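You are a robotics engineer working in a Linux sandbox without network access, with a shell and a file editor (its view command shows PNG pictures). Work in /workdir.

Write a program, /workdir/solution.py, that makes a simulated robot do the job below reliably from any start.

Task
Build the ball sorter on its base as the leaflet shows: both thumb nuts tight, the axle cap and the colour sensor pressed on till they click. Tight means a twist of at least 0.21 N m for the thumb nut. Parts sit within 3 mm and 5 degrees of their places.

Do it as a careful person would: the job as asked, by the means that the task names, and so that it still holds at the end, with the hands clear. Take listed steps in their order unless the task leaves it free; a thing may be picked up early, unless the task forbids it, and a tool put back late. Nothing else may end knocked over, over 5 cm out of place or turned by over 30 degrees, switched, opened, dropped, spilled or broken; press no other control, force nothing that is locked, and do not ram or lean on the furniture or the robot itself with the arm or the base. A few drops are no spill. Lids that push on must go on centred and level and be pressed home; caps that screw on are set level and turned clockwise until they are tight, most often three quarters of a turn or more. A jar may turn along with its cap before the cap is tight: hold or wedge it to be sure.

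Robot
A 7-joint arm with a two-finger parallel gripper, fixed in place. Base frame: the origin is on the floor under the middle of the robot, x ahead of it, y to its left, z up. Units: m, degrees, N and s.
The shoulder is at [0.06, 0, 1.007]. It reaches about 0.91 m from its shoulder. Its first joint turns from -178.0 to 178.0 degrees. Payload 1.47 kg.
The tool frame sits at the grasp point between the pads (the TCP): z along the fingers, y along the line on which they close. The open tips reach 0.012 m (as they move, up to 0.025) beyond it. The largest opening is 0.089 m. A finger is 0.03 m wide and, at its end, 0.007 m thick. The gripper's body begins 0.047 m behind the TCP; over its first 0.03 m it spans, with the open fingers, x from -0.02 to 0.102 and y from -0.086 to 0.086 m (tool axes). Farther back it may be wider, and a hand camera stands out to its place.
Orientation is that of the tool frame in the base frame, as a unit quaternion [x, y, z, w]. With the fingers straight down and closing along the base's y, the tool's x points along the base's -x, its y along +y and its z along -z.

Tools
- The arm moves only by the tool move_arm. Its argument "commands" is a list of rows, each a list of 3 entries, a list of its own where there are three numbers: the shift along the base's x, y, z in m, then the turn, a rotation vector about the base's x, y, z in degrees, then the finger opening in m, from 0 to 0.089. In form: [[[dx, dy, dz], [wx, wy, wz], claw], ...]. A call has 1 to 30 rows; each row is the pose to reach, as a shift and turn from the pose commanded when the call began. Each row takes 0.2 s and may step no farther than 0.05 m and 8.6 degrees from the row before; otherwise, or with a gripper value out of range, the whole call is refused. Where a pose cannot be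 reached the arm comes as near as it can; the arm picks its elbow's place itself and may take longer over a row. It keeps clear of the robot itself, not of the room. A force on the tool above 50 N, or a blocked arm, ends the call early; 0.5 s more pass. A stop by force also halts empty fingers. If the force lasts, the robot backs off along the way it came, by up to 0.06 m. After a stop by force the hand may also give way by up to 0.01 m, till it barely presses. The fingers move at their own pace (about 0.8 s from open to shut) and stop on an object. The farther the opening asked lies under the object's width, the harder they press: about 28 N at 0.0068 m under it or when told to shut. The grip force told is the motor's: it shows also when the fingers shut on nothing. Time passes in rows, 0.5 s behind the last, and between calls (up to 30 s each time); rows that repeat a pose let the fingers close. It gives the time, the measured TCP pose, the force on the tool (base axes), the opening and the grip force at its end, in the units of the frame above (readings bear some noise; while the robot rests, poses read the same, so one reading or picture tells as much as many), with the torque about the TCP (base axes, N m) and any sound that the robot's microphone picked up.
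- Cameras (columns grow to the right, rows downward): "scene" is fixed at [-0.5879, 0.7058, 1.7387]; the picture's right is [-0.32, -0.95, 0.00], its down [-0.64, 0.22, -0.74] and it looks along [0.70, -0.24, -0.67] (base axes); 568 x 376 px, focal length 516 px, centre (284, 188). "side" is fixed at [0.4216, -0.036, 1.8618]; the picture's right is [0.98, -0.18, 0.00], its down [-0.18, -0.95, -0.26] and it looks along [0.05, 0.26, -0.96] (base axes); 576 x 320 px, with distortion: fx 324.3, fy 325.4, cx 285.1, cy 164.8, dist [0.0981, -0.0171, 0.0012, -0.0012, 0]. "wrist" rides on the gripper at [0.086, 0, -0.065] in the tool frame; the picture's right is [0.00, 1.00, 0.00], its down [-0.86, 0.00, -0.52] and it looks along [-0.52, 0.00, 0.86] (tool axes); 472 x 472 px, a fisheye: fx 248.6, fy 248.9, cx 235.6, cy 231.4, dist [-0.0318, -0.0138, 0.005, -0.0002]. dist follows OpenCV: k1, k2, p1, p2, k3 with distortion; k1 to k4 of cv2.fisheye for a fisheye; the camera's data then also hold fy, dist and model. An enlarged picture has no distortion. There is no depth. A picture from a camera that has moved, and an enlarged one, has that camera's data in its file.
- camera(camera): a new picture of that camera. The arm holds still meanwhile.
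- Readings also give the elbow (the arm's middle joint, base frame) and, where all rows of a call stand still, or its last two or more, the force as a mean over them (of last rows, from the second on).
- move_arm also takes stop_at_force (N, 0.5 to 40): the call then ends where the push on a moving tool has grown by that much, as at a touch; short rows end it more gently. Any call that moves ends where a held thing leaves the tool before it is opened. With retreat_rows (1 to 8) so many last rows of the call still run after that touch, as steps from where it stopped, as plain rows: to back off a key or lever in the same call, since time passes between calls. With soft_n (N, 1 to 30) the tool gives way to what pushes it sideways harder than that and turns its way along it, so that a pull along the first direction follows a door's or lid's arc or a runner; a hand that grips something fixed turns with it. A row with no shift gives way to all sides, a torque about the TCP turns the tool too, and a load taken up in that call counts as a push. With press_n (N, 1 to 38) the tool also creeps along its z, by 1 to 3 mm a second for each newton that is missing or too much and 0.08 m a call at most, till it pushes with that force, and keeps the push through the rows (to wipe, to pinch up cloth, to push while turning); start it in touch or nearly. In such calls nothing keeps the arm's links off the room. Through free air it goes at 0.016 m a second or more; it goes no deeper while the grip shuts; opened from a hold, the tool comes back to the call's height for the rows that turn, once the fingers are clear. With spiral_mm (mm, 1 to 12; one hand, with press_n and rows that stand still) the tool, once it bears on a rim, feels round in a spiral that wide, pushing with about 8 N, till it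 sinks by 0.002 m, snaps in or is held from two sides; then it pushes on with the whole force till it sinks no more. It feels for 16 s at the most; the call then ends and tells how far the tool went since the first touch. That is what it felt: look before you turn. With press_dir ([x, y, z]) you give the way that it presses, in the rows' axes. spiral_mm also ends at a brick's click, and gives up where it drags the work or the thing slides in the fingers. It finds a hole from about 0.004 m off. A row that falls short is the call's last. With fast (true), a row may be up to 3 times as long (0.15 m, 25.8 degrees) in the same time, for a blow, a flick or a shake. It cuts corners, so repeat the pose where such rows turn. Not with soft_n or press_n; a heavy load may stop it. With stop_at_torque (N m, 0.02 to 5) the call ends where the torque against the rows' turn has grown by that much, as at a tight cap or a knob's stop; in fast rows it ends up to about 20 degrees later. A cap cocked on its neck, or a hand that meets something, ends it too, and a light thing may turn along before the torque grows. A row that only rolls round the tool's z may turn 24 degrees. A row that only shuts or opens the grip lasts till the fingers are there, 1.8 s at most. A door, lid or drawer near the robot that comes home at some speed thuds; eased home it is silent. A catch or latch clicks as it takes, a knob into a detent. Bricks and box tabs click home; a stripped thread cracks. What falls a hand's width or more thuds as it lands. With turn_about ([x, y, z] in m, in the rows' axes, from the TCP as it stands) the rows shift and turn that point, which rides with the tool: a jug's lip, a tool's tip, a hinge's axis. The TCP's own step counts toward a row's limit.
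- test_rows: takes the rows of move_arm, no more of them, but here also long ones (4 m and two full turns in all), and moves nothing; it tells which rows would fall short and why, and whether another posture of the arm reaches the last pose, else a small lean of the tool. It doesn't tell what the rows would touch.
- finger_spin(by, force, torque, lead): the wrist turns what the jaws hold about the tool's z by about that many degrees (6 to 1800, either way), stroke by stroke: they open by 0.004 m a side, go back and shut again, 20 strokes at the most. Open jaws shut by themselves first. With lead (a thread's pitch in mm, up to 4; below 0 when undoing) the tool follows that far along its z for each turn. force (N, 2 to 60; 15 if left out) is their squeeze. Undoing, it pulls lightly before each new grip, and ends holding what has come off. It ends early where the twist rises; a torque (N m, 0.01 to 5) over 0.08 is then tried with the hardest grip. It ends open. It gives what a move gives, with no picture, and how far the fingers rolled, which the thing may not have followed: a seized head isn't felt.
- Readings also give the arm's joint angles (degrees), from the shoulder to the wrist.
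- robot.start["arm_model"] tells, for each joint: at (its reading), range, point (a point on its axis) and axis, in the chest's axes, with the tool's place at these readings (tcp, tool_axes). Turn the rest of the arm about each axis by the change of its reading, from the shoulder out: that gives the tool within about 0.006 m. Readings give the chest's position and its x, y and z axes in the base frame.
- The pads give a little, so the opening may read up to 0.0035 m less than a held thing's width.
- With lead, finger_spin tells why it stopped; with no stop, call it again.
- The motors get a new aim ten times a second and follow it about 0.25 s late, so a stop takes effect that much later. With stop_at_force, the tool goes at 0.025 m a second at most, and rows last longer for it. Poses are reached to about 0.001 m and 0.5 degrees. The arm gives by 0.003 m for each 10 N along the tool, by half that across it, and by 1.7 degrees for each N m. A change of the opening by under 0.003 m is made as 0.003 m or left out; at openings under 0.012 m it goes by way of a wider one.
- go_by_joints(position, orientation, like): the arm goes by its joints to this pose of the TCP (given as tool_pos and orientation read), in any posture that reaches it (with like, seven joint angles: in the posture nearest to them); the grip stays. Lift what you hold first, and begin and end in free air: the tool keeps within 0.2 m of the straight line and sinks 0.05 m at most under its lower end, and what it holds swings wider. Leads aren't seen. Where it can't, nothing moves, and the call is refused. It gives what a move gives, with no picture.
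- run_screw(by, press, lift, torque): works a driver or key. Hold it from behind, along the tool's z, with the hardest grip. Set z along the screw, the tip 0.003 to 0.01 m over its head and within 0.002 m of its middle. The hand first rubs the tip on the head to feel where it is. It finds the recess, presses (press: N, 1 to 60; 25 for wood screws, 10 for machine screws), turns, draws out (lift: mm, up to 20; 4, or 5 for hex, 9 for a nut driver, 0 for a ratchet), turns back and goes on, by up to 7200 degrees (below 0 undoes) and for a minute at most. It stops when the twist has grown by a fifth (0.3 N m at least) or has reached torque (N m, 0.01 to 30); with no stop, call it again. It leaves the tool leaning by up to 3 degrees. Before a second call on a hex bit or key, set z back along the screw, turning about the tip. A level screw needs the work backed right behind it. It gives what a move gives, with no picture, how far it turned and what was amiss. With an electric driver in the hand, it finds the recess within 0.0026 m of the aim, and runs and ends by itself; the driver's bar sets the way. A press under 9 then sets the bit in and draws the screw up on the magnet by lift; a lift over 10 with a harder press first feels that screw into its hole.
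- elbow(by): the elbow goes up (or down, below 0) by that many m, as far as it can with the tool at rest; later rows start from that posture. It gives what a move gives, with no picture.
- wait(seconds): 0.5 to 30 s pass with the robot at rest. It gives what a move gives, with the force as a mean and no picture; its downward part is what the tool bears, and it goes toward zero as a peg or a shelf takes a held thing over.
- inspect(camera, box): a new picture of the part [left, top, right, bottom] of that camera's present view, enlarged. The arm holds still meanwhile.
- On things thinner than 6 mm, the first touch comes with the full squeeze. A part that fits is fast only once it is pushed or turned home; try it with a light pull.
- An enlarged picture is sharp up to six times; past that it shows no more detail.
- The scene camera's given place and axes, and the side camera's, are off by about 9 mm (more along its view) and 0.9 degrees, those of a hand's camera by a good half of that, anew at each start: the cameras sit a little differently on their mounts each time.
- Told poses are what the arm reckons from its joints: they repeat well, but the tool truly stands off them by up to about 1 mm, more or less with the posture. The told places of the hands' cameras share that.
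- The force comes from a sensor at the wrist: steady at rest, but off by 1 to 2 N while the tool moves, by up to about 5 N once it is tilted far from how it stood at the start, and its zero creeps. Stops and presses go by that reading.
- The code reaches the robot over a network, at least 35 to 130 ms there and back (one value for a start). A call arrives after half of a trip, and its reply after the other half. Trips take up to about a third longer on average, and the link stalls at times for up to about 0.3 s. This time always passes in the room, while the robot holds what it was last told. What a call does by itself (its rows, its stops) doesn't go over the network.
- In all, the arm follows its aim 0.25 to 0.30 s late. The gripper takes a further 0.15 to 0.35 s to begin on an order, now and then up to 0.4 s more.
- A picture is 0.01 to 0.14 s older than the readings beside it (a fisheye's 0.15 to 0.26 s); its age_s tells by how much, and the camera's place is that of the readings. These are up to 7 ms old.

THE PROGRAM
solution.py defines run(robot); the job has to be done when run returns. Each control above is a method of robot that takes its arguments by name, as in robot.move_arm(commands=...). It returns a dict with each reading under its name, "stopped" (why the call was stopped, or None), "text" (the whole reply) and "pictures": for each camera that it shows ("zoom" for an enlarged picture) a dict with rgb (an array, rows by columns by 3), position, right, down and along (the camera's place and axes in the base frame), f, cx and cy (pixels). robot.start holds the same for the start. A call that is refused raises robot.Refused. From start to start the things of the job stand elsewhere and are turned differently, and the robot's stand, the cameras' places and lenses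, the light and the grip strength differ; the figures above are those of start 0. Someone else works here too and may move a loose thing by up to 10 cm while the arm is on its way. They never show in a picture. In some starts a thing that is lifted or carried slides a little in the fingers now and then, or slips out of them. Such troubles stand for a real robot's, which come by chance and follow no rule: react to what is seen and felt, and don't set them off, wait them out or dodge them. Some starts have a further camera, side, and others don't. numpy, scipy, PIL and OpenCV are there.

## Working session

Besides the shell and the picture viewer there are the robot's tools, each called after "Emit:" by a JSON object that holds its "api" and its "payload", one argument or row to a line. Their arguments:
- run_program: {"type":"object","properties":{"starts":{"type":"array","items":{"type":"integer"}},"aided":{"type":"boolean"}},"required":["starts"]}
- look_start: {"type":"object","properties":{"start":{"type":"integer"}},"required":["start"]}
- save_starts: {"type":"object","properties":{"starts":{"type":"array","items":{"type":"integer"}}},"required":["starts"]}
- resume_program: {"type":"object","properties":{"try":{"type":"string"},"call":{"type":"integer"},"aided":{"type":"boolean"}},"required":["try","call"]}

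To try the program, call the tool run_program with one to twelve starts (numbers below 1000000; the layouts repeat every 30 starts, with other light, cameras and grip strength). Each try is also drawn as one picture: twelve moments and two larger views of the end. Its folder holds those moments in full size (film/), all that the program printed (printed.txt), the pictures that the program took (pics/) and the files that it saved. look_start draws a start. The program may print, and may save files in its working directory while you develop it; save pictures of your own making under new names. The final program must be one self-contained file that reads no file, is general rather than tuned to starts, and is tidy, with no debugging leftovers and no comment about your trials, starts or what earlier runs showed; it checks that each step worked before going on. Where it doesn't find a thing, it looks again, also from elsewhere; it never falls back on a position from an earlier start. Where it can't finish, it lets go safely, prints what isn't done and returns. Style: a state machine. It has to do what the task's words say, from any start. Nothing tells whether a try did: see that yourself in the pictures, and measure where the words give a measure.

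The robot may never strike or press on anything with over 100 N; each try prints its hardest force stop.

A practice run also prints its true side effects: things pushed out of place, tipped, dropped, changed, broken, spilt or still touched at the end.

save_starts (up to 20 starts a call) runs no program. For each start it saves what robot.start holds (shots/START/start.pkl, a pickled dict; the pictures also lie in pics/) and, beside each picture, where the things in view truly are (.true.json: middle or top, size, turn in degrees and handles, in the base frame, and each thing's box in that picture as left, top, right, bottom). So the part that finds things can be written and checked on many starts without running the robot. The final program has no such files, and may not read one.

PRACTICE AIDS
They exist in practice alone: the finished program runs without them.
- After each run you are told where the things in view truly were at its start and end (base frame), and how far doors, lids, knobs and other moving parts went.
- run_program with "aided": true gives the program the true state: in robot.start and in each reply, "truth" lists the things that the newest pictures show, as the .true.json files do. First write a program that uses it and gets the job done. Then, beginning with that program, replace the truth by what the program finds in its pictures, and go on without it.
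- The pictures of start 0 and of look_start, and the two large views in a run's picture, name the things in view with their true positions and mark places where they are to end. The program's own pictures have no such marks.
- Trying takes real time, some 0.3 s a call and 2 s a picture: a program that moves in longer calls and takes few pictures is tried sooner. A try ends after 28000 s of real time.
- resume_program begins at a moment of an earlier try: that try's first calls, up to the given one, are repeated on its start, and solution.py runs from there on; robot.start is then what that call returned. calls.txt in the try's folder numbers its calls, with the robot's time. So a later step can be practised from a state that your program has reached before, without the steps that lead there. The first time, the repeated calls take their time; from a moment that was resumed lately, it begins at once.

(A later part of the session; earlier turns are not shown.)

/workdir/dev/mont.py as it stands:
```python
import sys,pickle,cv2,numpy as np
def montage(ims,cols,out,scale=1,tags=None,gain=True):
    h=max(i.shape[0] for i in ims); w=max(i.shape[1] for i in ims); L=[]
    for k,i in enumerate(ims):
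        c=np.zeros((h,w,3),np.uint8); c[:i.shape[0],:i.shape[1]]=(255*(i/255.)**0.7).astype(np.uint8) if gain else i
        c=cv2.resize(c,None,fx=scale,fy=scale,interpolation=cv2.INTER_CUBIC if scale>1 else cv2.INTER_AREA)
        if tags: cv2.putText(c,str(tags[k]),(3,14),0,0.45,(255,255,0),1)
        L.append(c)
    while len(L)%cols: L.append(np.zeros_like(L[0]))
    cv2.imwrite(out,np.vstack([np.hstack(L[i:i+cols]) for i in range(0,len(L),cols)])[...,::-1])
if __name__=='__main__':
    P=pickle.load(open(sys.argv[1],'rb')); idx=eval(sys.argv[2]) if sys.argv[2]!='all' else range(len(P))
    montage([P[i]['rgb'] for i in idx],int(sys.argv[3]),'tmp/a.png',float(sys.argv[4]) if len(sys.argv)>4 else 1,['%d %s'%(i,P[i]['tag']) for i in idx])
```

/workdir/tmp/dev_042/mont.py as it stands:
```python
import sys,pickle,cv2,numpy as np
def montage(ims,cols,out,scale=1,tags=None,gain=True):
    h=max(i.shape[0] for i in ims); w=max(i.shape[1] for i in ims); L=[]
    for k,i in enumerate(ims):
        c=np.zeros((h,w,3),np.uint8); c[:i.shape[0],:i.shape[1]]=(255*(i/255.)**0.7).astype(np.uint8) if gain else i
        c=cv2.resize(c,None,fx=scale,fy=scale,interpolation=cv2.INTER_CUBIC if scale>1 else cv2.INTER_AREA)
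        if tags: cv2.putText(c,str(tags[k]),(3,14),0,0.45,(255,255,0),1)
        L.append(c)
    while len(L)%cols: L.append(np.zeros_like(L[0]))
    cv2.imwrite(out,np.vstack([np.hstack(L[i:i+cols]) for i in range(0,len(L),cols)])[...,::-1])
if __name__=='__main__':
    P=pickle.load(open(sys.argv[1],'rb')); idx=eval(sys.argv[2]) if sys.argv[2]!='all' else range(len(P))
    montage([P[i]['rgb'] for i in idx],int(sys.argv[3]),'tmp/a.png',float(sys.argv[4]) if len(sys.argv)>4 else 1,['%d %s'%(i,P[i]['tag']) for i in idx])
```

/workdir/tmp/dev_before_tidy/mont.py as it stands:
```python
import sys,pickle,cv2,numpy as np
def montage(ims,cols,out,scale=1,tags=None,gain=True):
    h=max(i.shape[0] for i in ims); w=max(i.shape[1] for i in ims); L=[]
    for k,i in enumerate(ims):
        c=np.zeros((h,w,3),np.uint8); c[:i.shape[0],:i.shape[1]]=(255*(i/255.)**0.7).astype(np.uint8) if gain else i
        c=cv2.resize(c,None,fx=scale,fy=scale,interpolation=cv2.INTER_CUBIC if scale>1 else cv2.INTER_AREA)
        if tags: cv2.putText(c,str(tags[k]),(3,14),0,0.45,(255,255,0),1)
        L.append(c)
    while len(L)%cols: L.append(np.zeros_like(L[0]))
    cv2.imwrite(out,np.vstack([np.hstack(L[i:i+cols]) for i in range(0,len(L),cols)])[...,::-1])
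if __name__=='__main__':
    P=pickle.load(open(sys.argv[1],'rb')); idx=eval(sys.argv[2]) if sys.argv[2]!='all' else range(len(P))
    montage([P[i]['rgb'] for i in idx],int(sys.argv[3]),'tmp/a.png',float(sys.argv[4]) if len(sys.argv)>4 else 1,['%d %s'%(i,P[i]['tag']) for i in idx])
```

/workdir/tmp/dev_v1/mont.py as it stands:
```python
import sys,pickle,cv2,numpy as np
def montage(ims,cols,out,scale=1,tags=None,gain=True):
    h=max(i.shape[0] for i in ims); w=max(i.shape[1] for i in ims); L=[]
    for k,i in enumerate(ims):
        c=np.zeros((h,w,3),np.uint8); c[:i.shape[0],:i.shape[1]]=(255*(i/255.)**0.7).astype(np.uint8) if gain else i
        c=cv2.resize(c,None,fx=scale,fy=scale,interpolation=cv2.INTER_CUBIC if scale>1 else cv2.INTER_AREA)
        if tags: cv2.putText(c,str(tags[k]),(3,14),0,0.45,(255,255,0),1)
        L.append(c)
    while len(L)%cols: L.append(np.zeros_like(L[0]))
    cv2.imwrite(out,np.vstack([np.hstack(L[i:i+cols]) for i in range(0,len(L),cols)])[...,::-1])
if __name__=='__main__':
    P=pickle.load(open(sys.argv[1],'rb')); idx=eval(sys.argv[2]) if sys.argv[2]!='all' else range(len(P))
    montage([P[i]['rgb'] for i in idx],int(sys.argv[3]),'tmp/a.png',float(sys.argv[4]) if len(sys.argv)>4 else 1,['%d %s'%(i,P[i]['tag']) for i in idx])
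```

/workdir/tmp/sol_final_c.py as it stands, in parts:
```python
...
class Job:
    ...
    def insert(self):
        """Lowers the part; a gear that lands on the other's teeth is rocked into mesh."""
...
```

View /workdir/tmp/a.png

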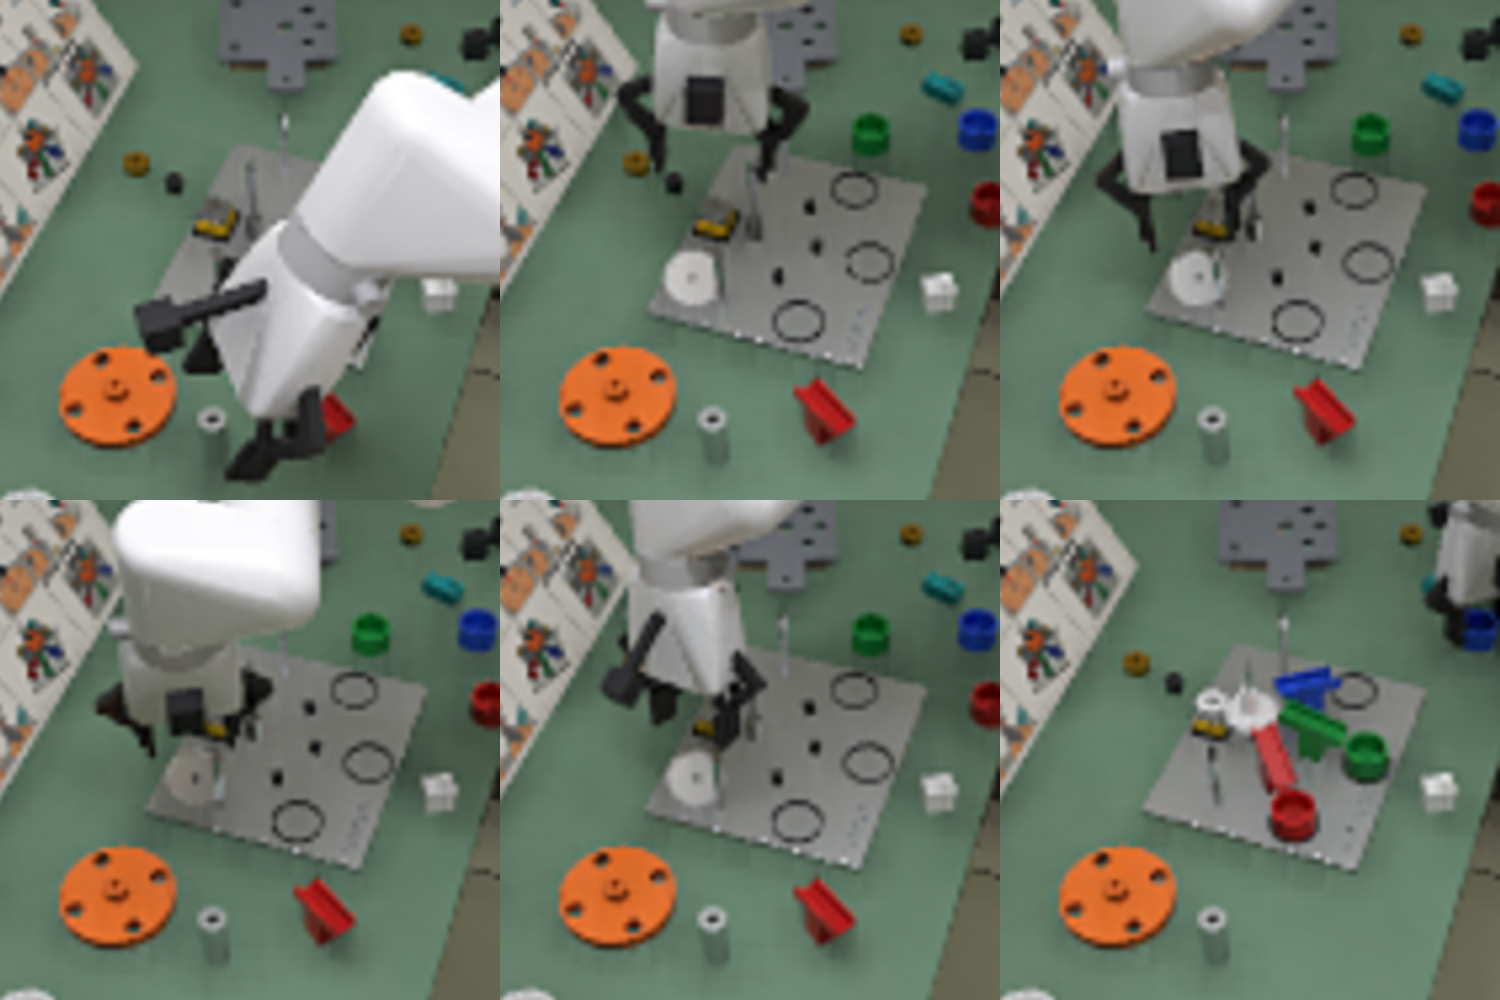

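```bash
cd /workdir; python3 - <<'E'
import sys; sys.path.insert(0,'dev')
from mont import montage
from PIL import Image
import numpy as np, glob, os
fs=sorted(glob.glob('runs/051_start151/pics/*_zoom.png'))
sel=[f for f in fs if 58<=int(os.path.basename(f)[:3])<=136]
ims=[np.array(Image.open(f).convert('RGB').resize((300,300))) for f in sel]
montage(ims,6,'tmp/a.png',0.85,[os.path.basename(f)[:3] for f in sel],gain=False)
sel=[f for f in fs if 360<=int(os.path.basename(f)[:3])<=490]
ims=[np.array(Image.open(f).convert('RGB').resize((300,300))) for f in sel]
montage(ims,7,'tmp/b.png',0.75,[os.path.basename(f)[:3] for f in sel],gain=False)
E
for d in runs/051_start*; do echo "$d $(wc -l < $d/calls.txt) $(tail -1 $d/calls.txt) inspects=$(grep -c inspect $d/calls.txt) spins=$(grep -c finger_spin $d/calls.txt) gbj=$(grep -c go_by $d/calls.txt) | $(cat $d/printed.txt)"; done
```

```text
runs/051_start150 538 538 1348.7 s inspect inspects=146 spins=6 gbj=4 | The ball sorter is built.
runs/051_start151 876 876 2468.0 s inspect inspects=234 spins=6 gbj=6 | The ball sorter is built.
runs/051_start154 537 537 1336.5 s inspect inspects=144 spins=6 gbj=1 | The ball sorter is built.
runs/051_start156 517 517 1323.5 s inspect inspects=142 spins=6 gbj=2 | The ball sorter is built.
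runs/051_start159 590 590 1459.5 s inspect inspects=159 spins=6 gbj=3 | The ball sorter is built.
runs/051_start160 554 554 1410.4 s inspect inspects=149 spins=6 gbj=3 | The ball sorter is built.
runs/051_start162 523 523 1321.5 s inspect inspects=143 spins=6 gbj=2 | The ball sorter is built.
runs/051_start164 595 595 1533.5 s inspect inspects=163 spins=6 gbj=2 | The ball sorter is built.
runs/051_start166 552 552 1408.3 s inspect inspects=148 spins=7 gbj=3 | The ball sorter is built.
runs/051_start169 519 519 1306.9 s inspect inspects=141 spins=6 gbj=2 | The ball sorter is built.
runs/051_start170 514 514 1329.2 s inspect inspects=142 spins=6 gbj=2 | The ball sorter is built.
runs/051_start171 555 555 1386.2 s inspect inspects=149 spins=6 gbj=4 | The ball sorter is built.
```

View /workdir/tmp/a.png

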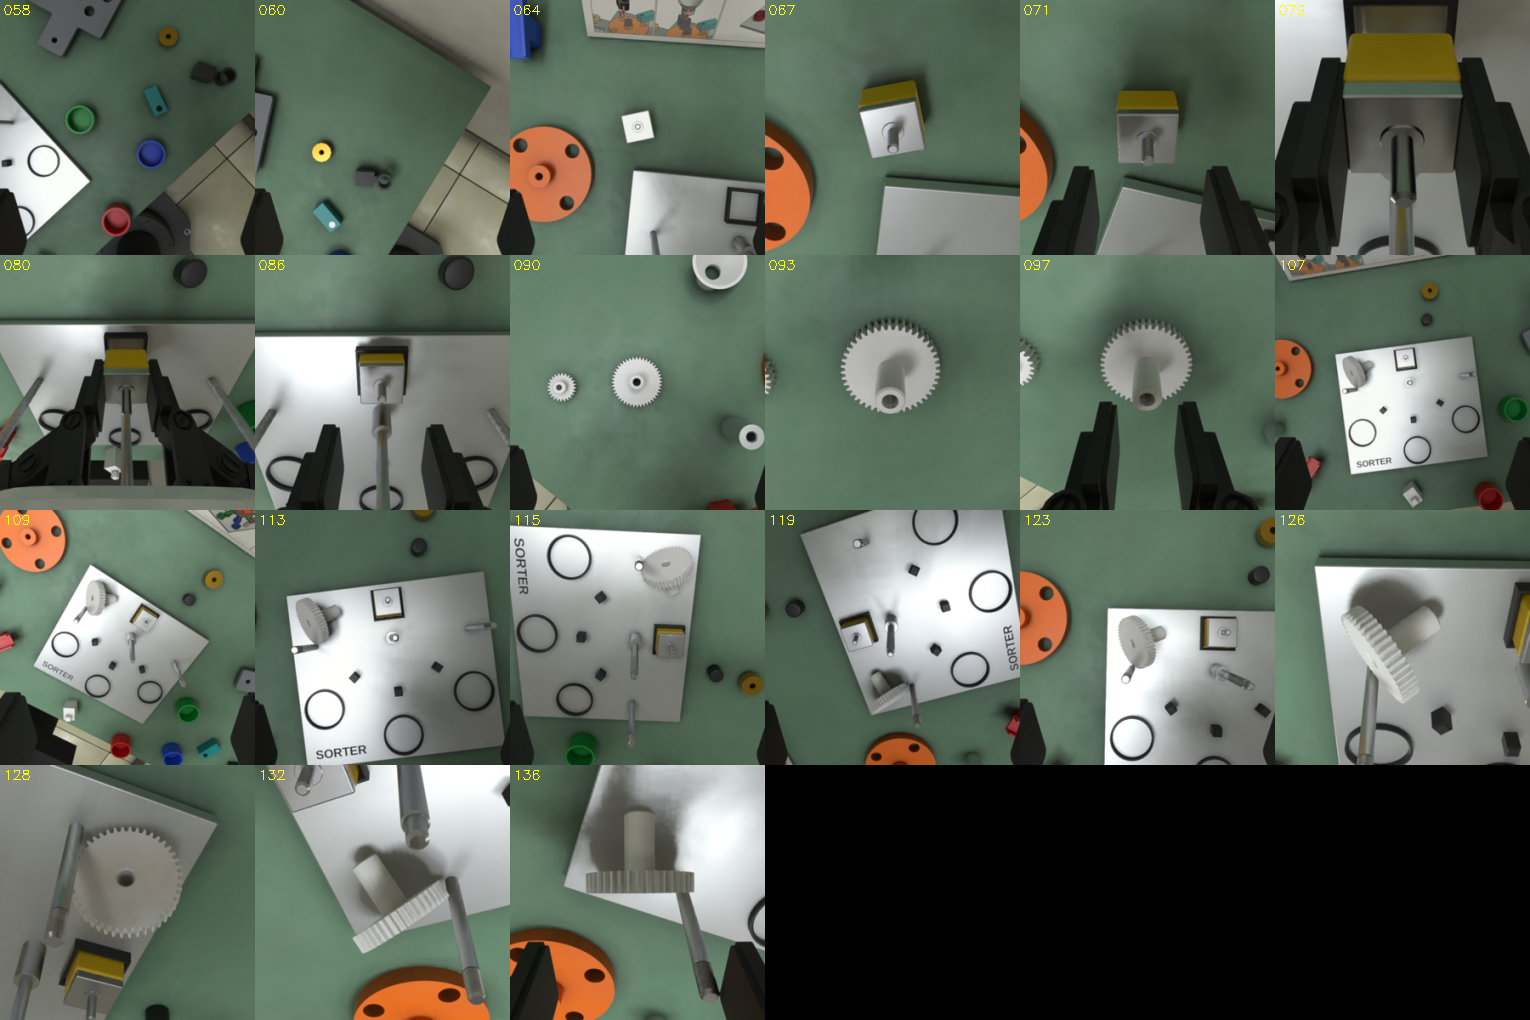

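View /workdir/tmp/b.png

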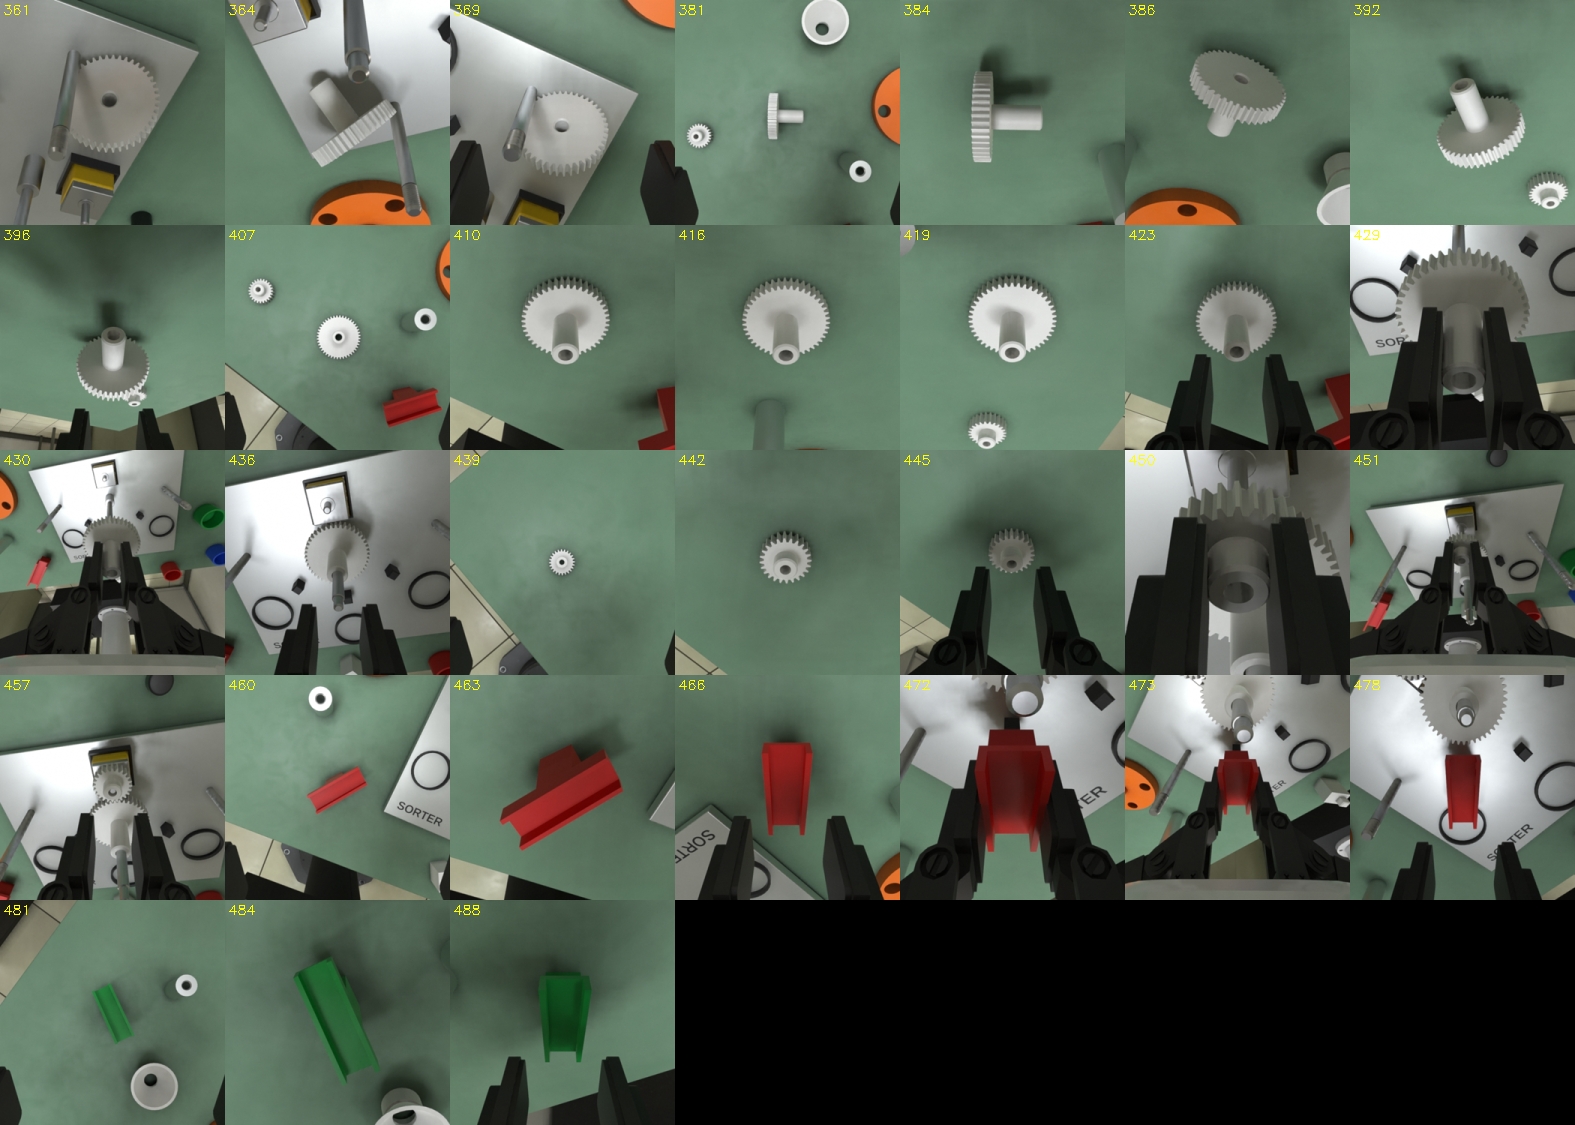

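```bash
cd /workdir; python3 - <<'E'
import sys; sys.path.insert(0,'dev')
from mont import montage
from PIL import Image
import numpy as np, glob, os
for s,out in ((159,'tmp/a.png'),(164,'tmp/b.png')):
    fs=sorted(glob.glob(f'runs/051_start{s}/pics/*_zoom.png'))[14:]
    ims=[np.array(Image.open(f).convert('RGB').resize((130,130),Image.LANCZOS)) for f in fs]
    montage(ims,14,out,1.0,[os.path.basename(f)[:3] for f in fs],gain=False)
E
awk '$4=="move_arm"' runs/051_start151/calls.txt | wc -l
```

```text
630
```

View /workdir/tmp/a.png

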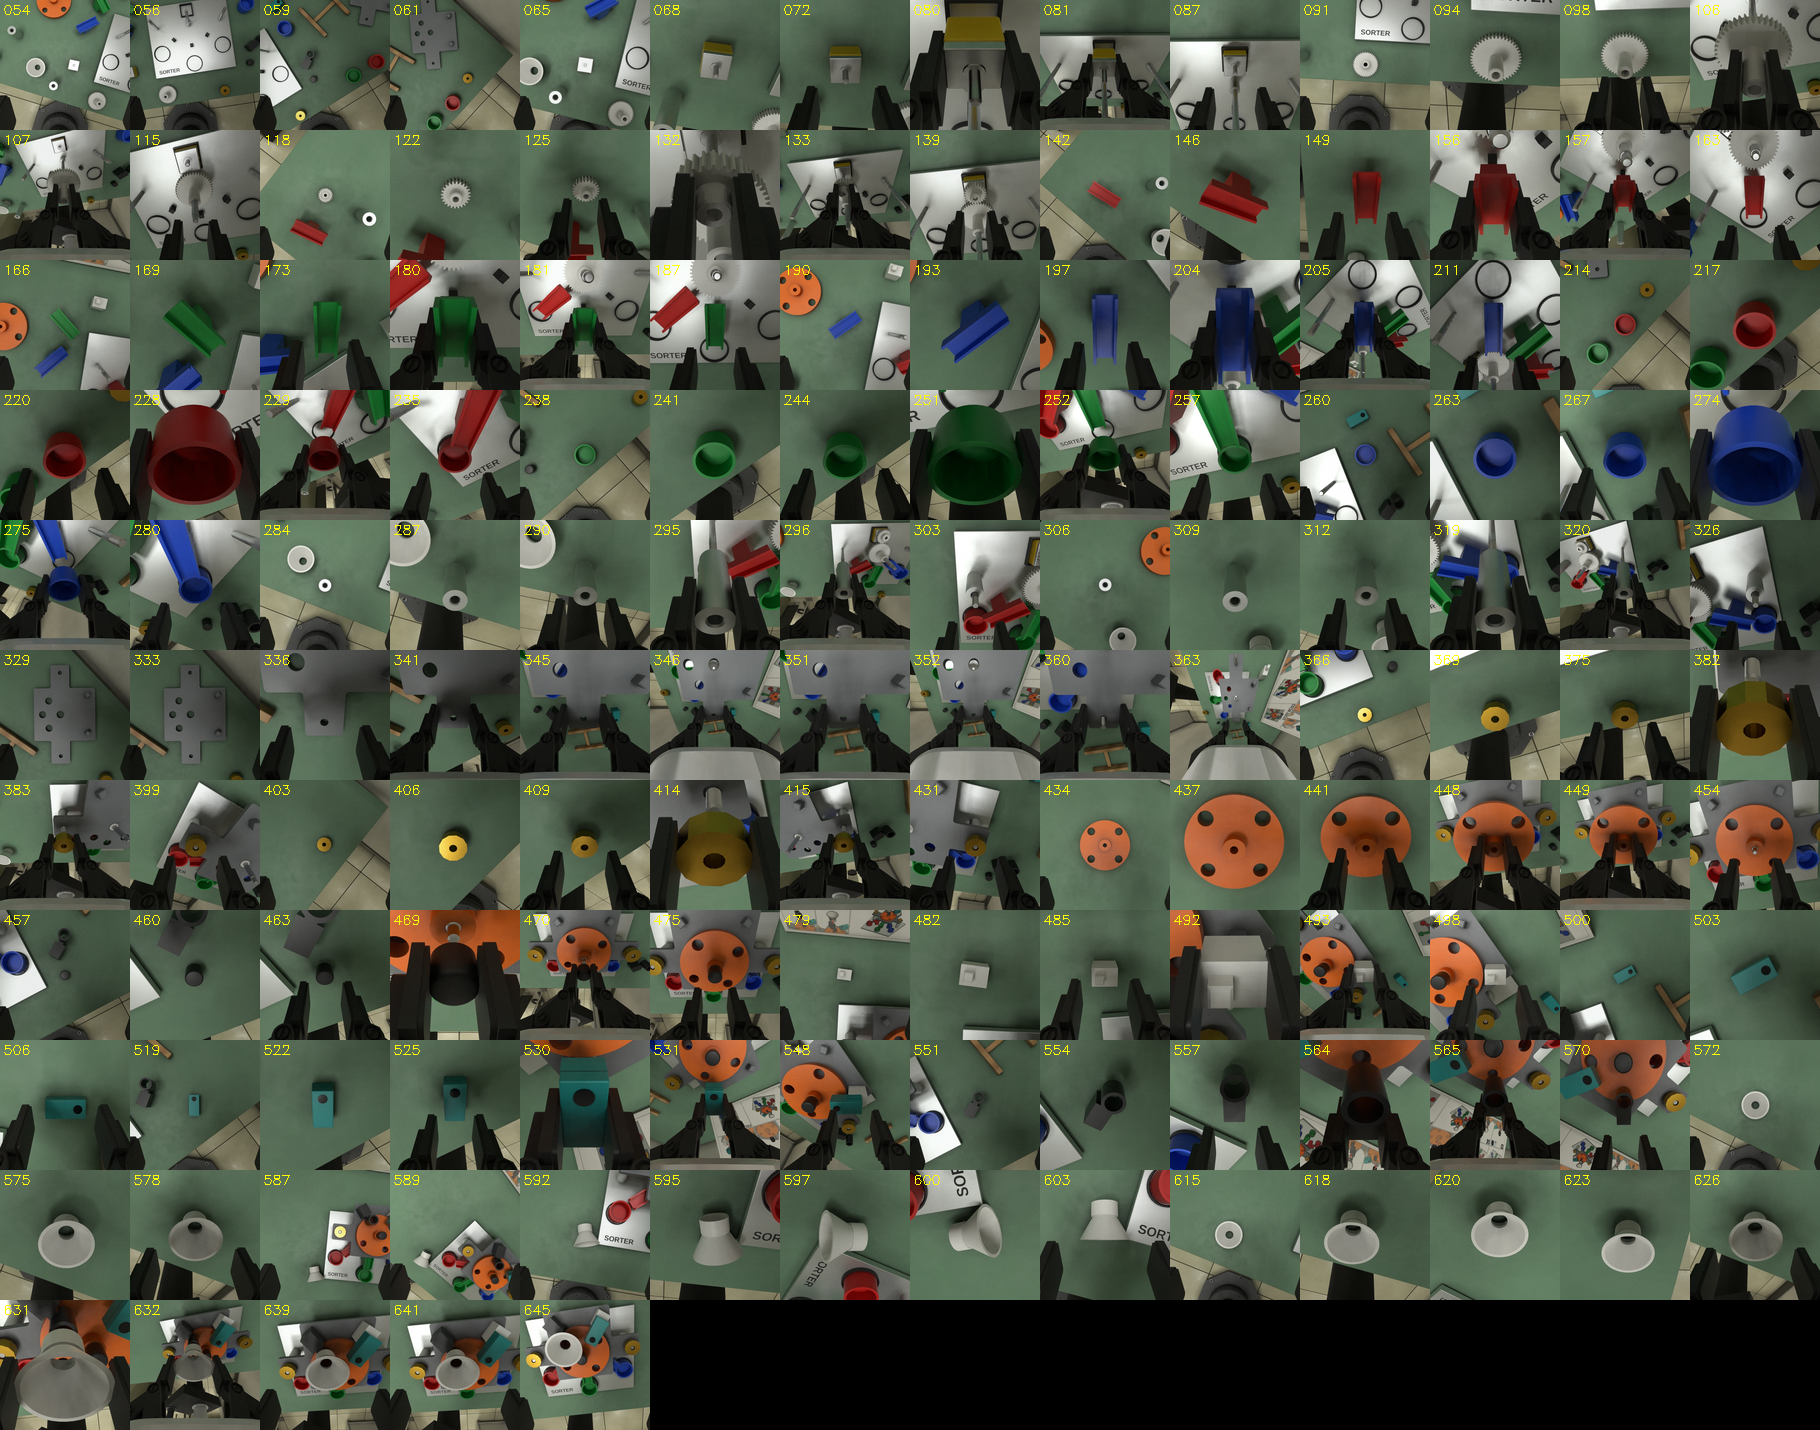

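View /workdir/tmp/b.png

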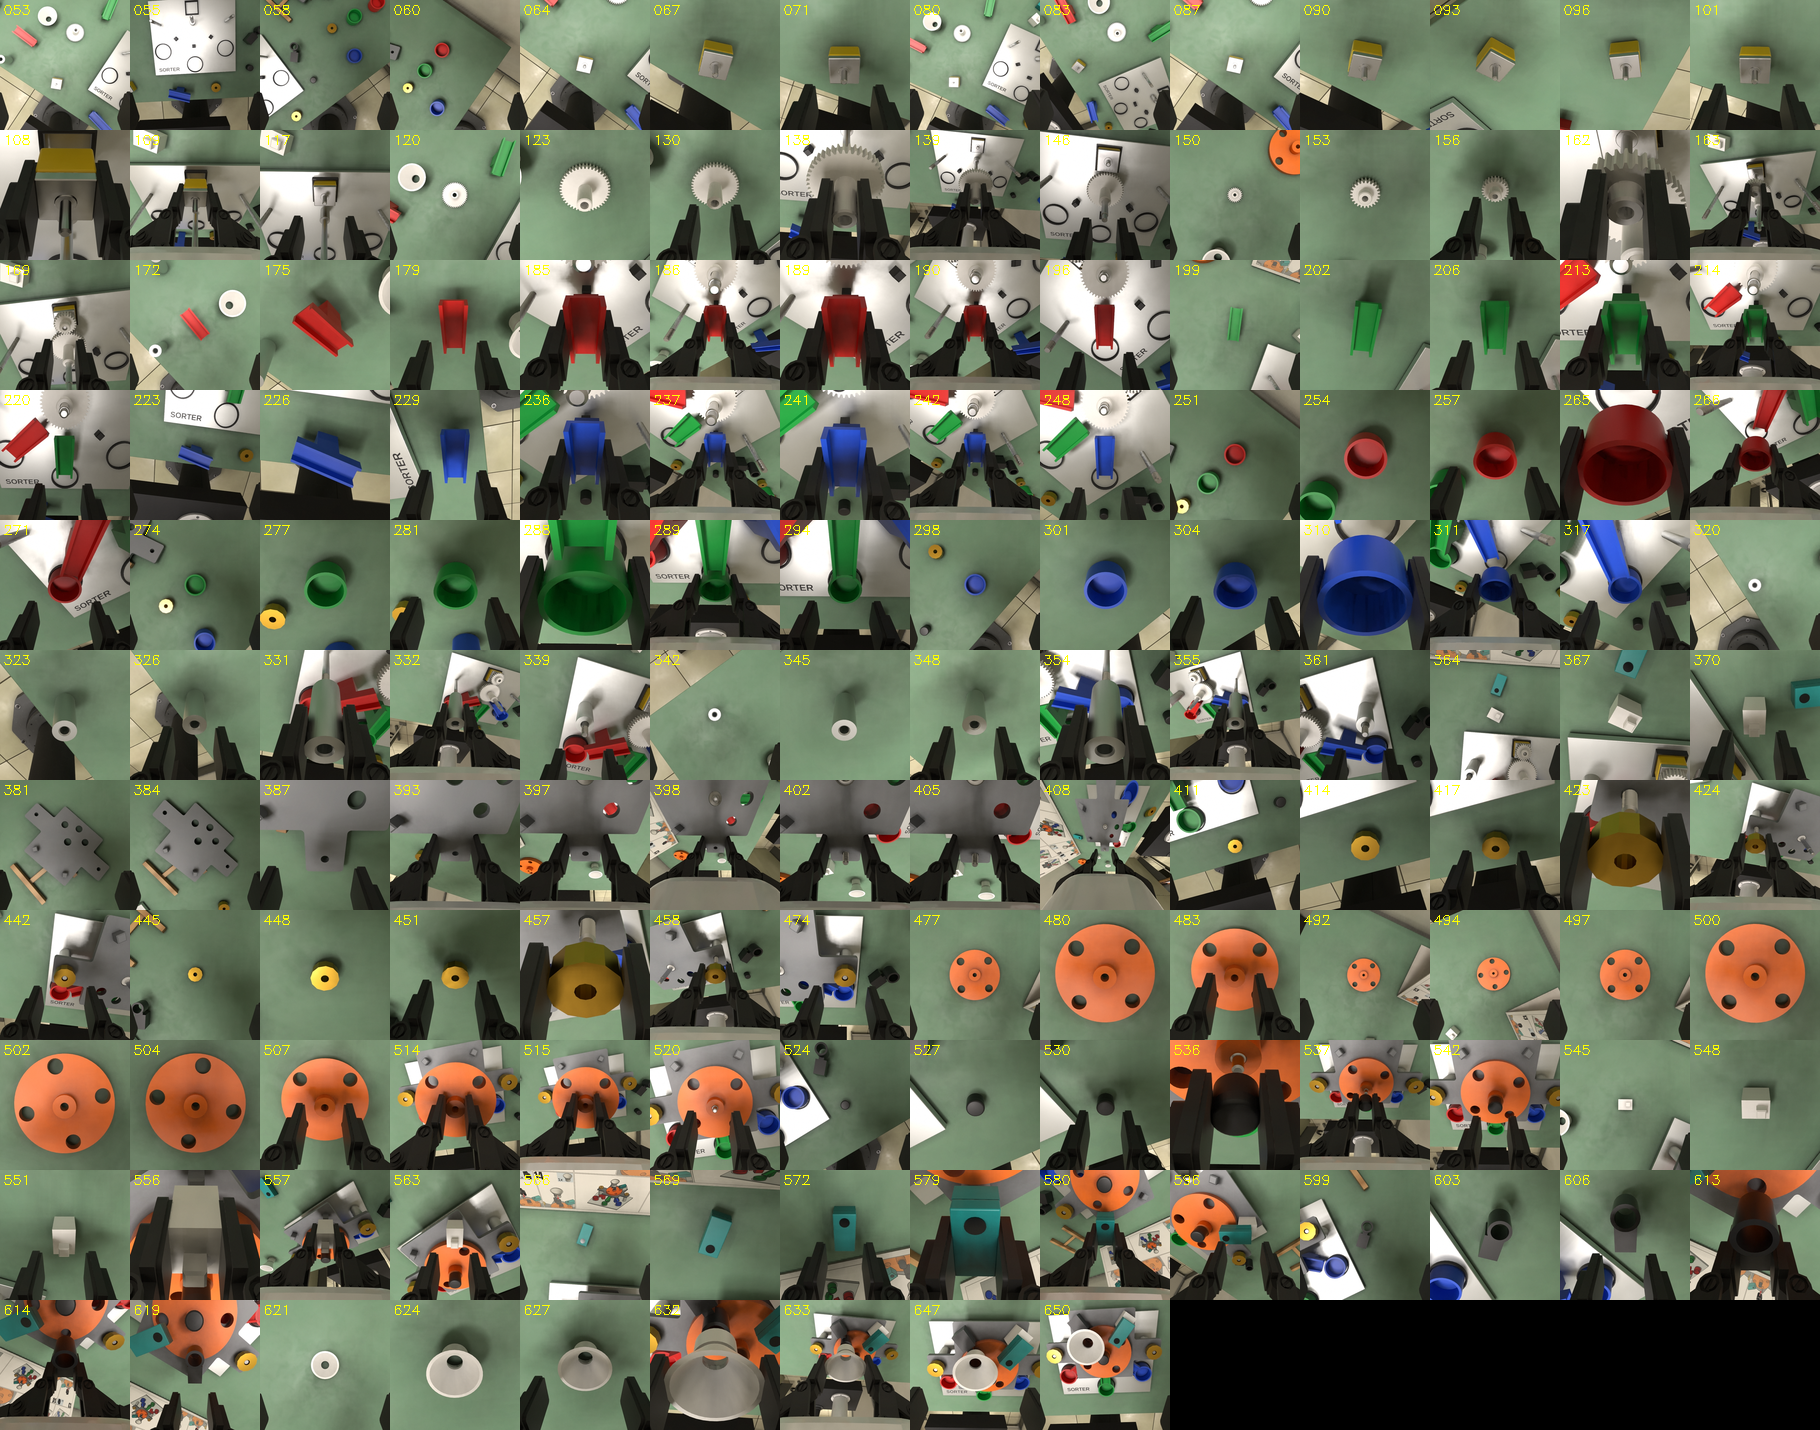

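```bash
cd /workdir; python3 - <<'E'
import sys; sys.path.insert(0,'dev')
from mont import montage
from PIL import Image
import numpy as np, glob, os
for ss,out in (((160,166),'tmp/a.png'),((171,150),'tmp/b.png'),((154,162),'tmp/c.png')):
    ims=[];tags=[]
    for s in ss:
        fs=sorted(glob.glob(f'runs/051_start{s}/pics/*_zoom.png'))[16:]
        ims+=[np.array(Image.open(f).convert('RGB').resize((100,100),Image.LANCZOS)) for f in fs]
        tags+=[os.path.basename(f)[:3] for f in fs]
        while len(ims)%18: ims.append(np.zeros((100,100,3),np.uint8)); tags.append('')
    montage(ims,18,out,1.0,tags,gain=False)
E
```

```text
(no output)
```

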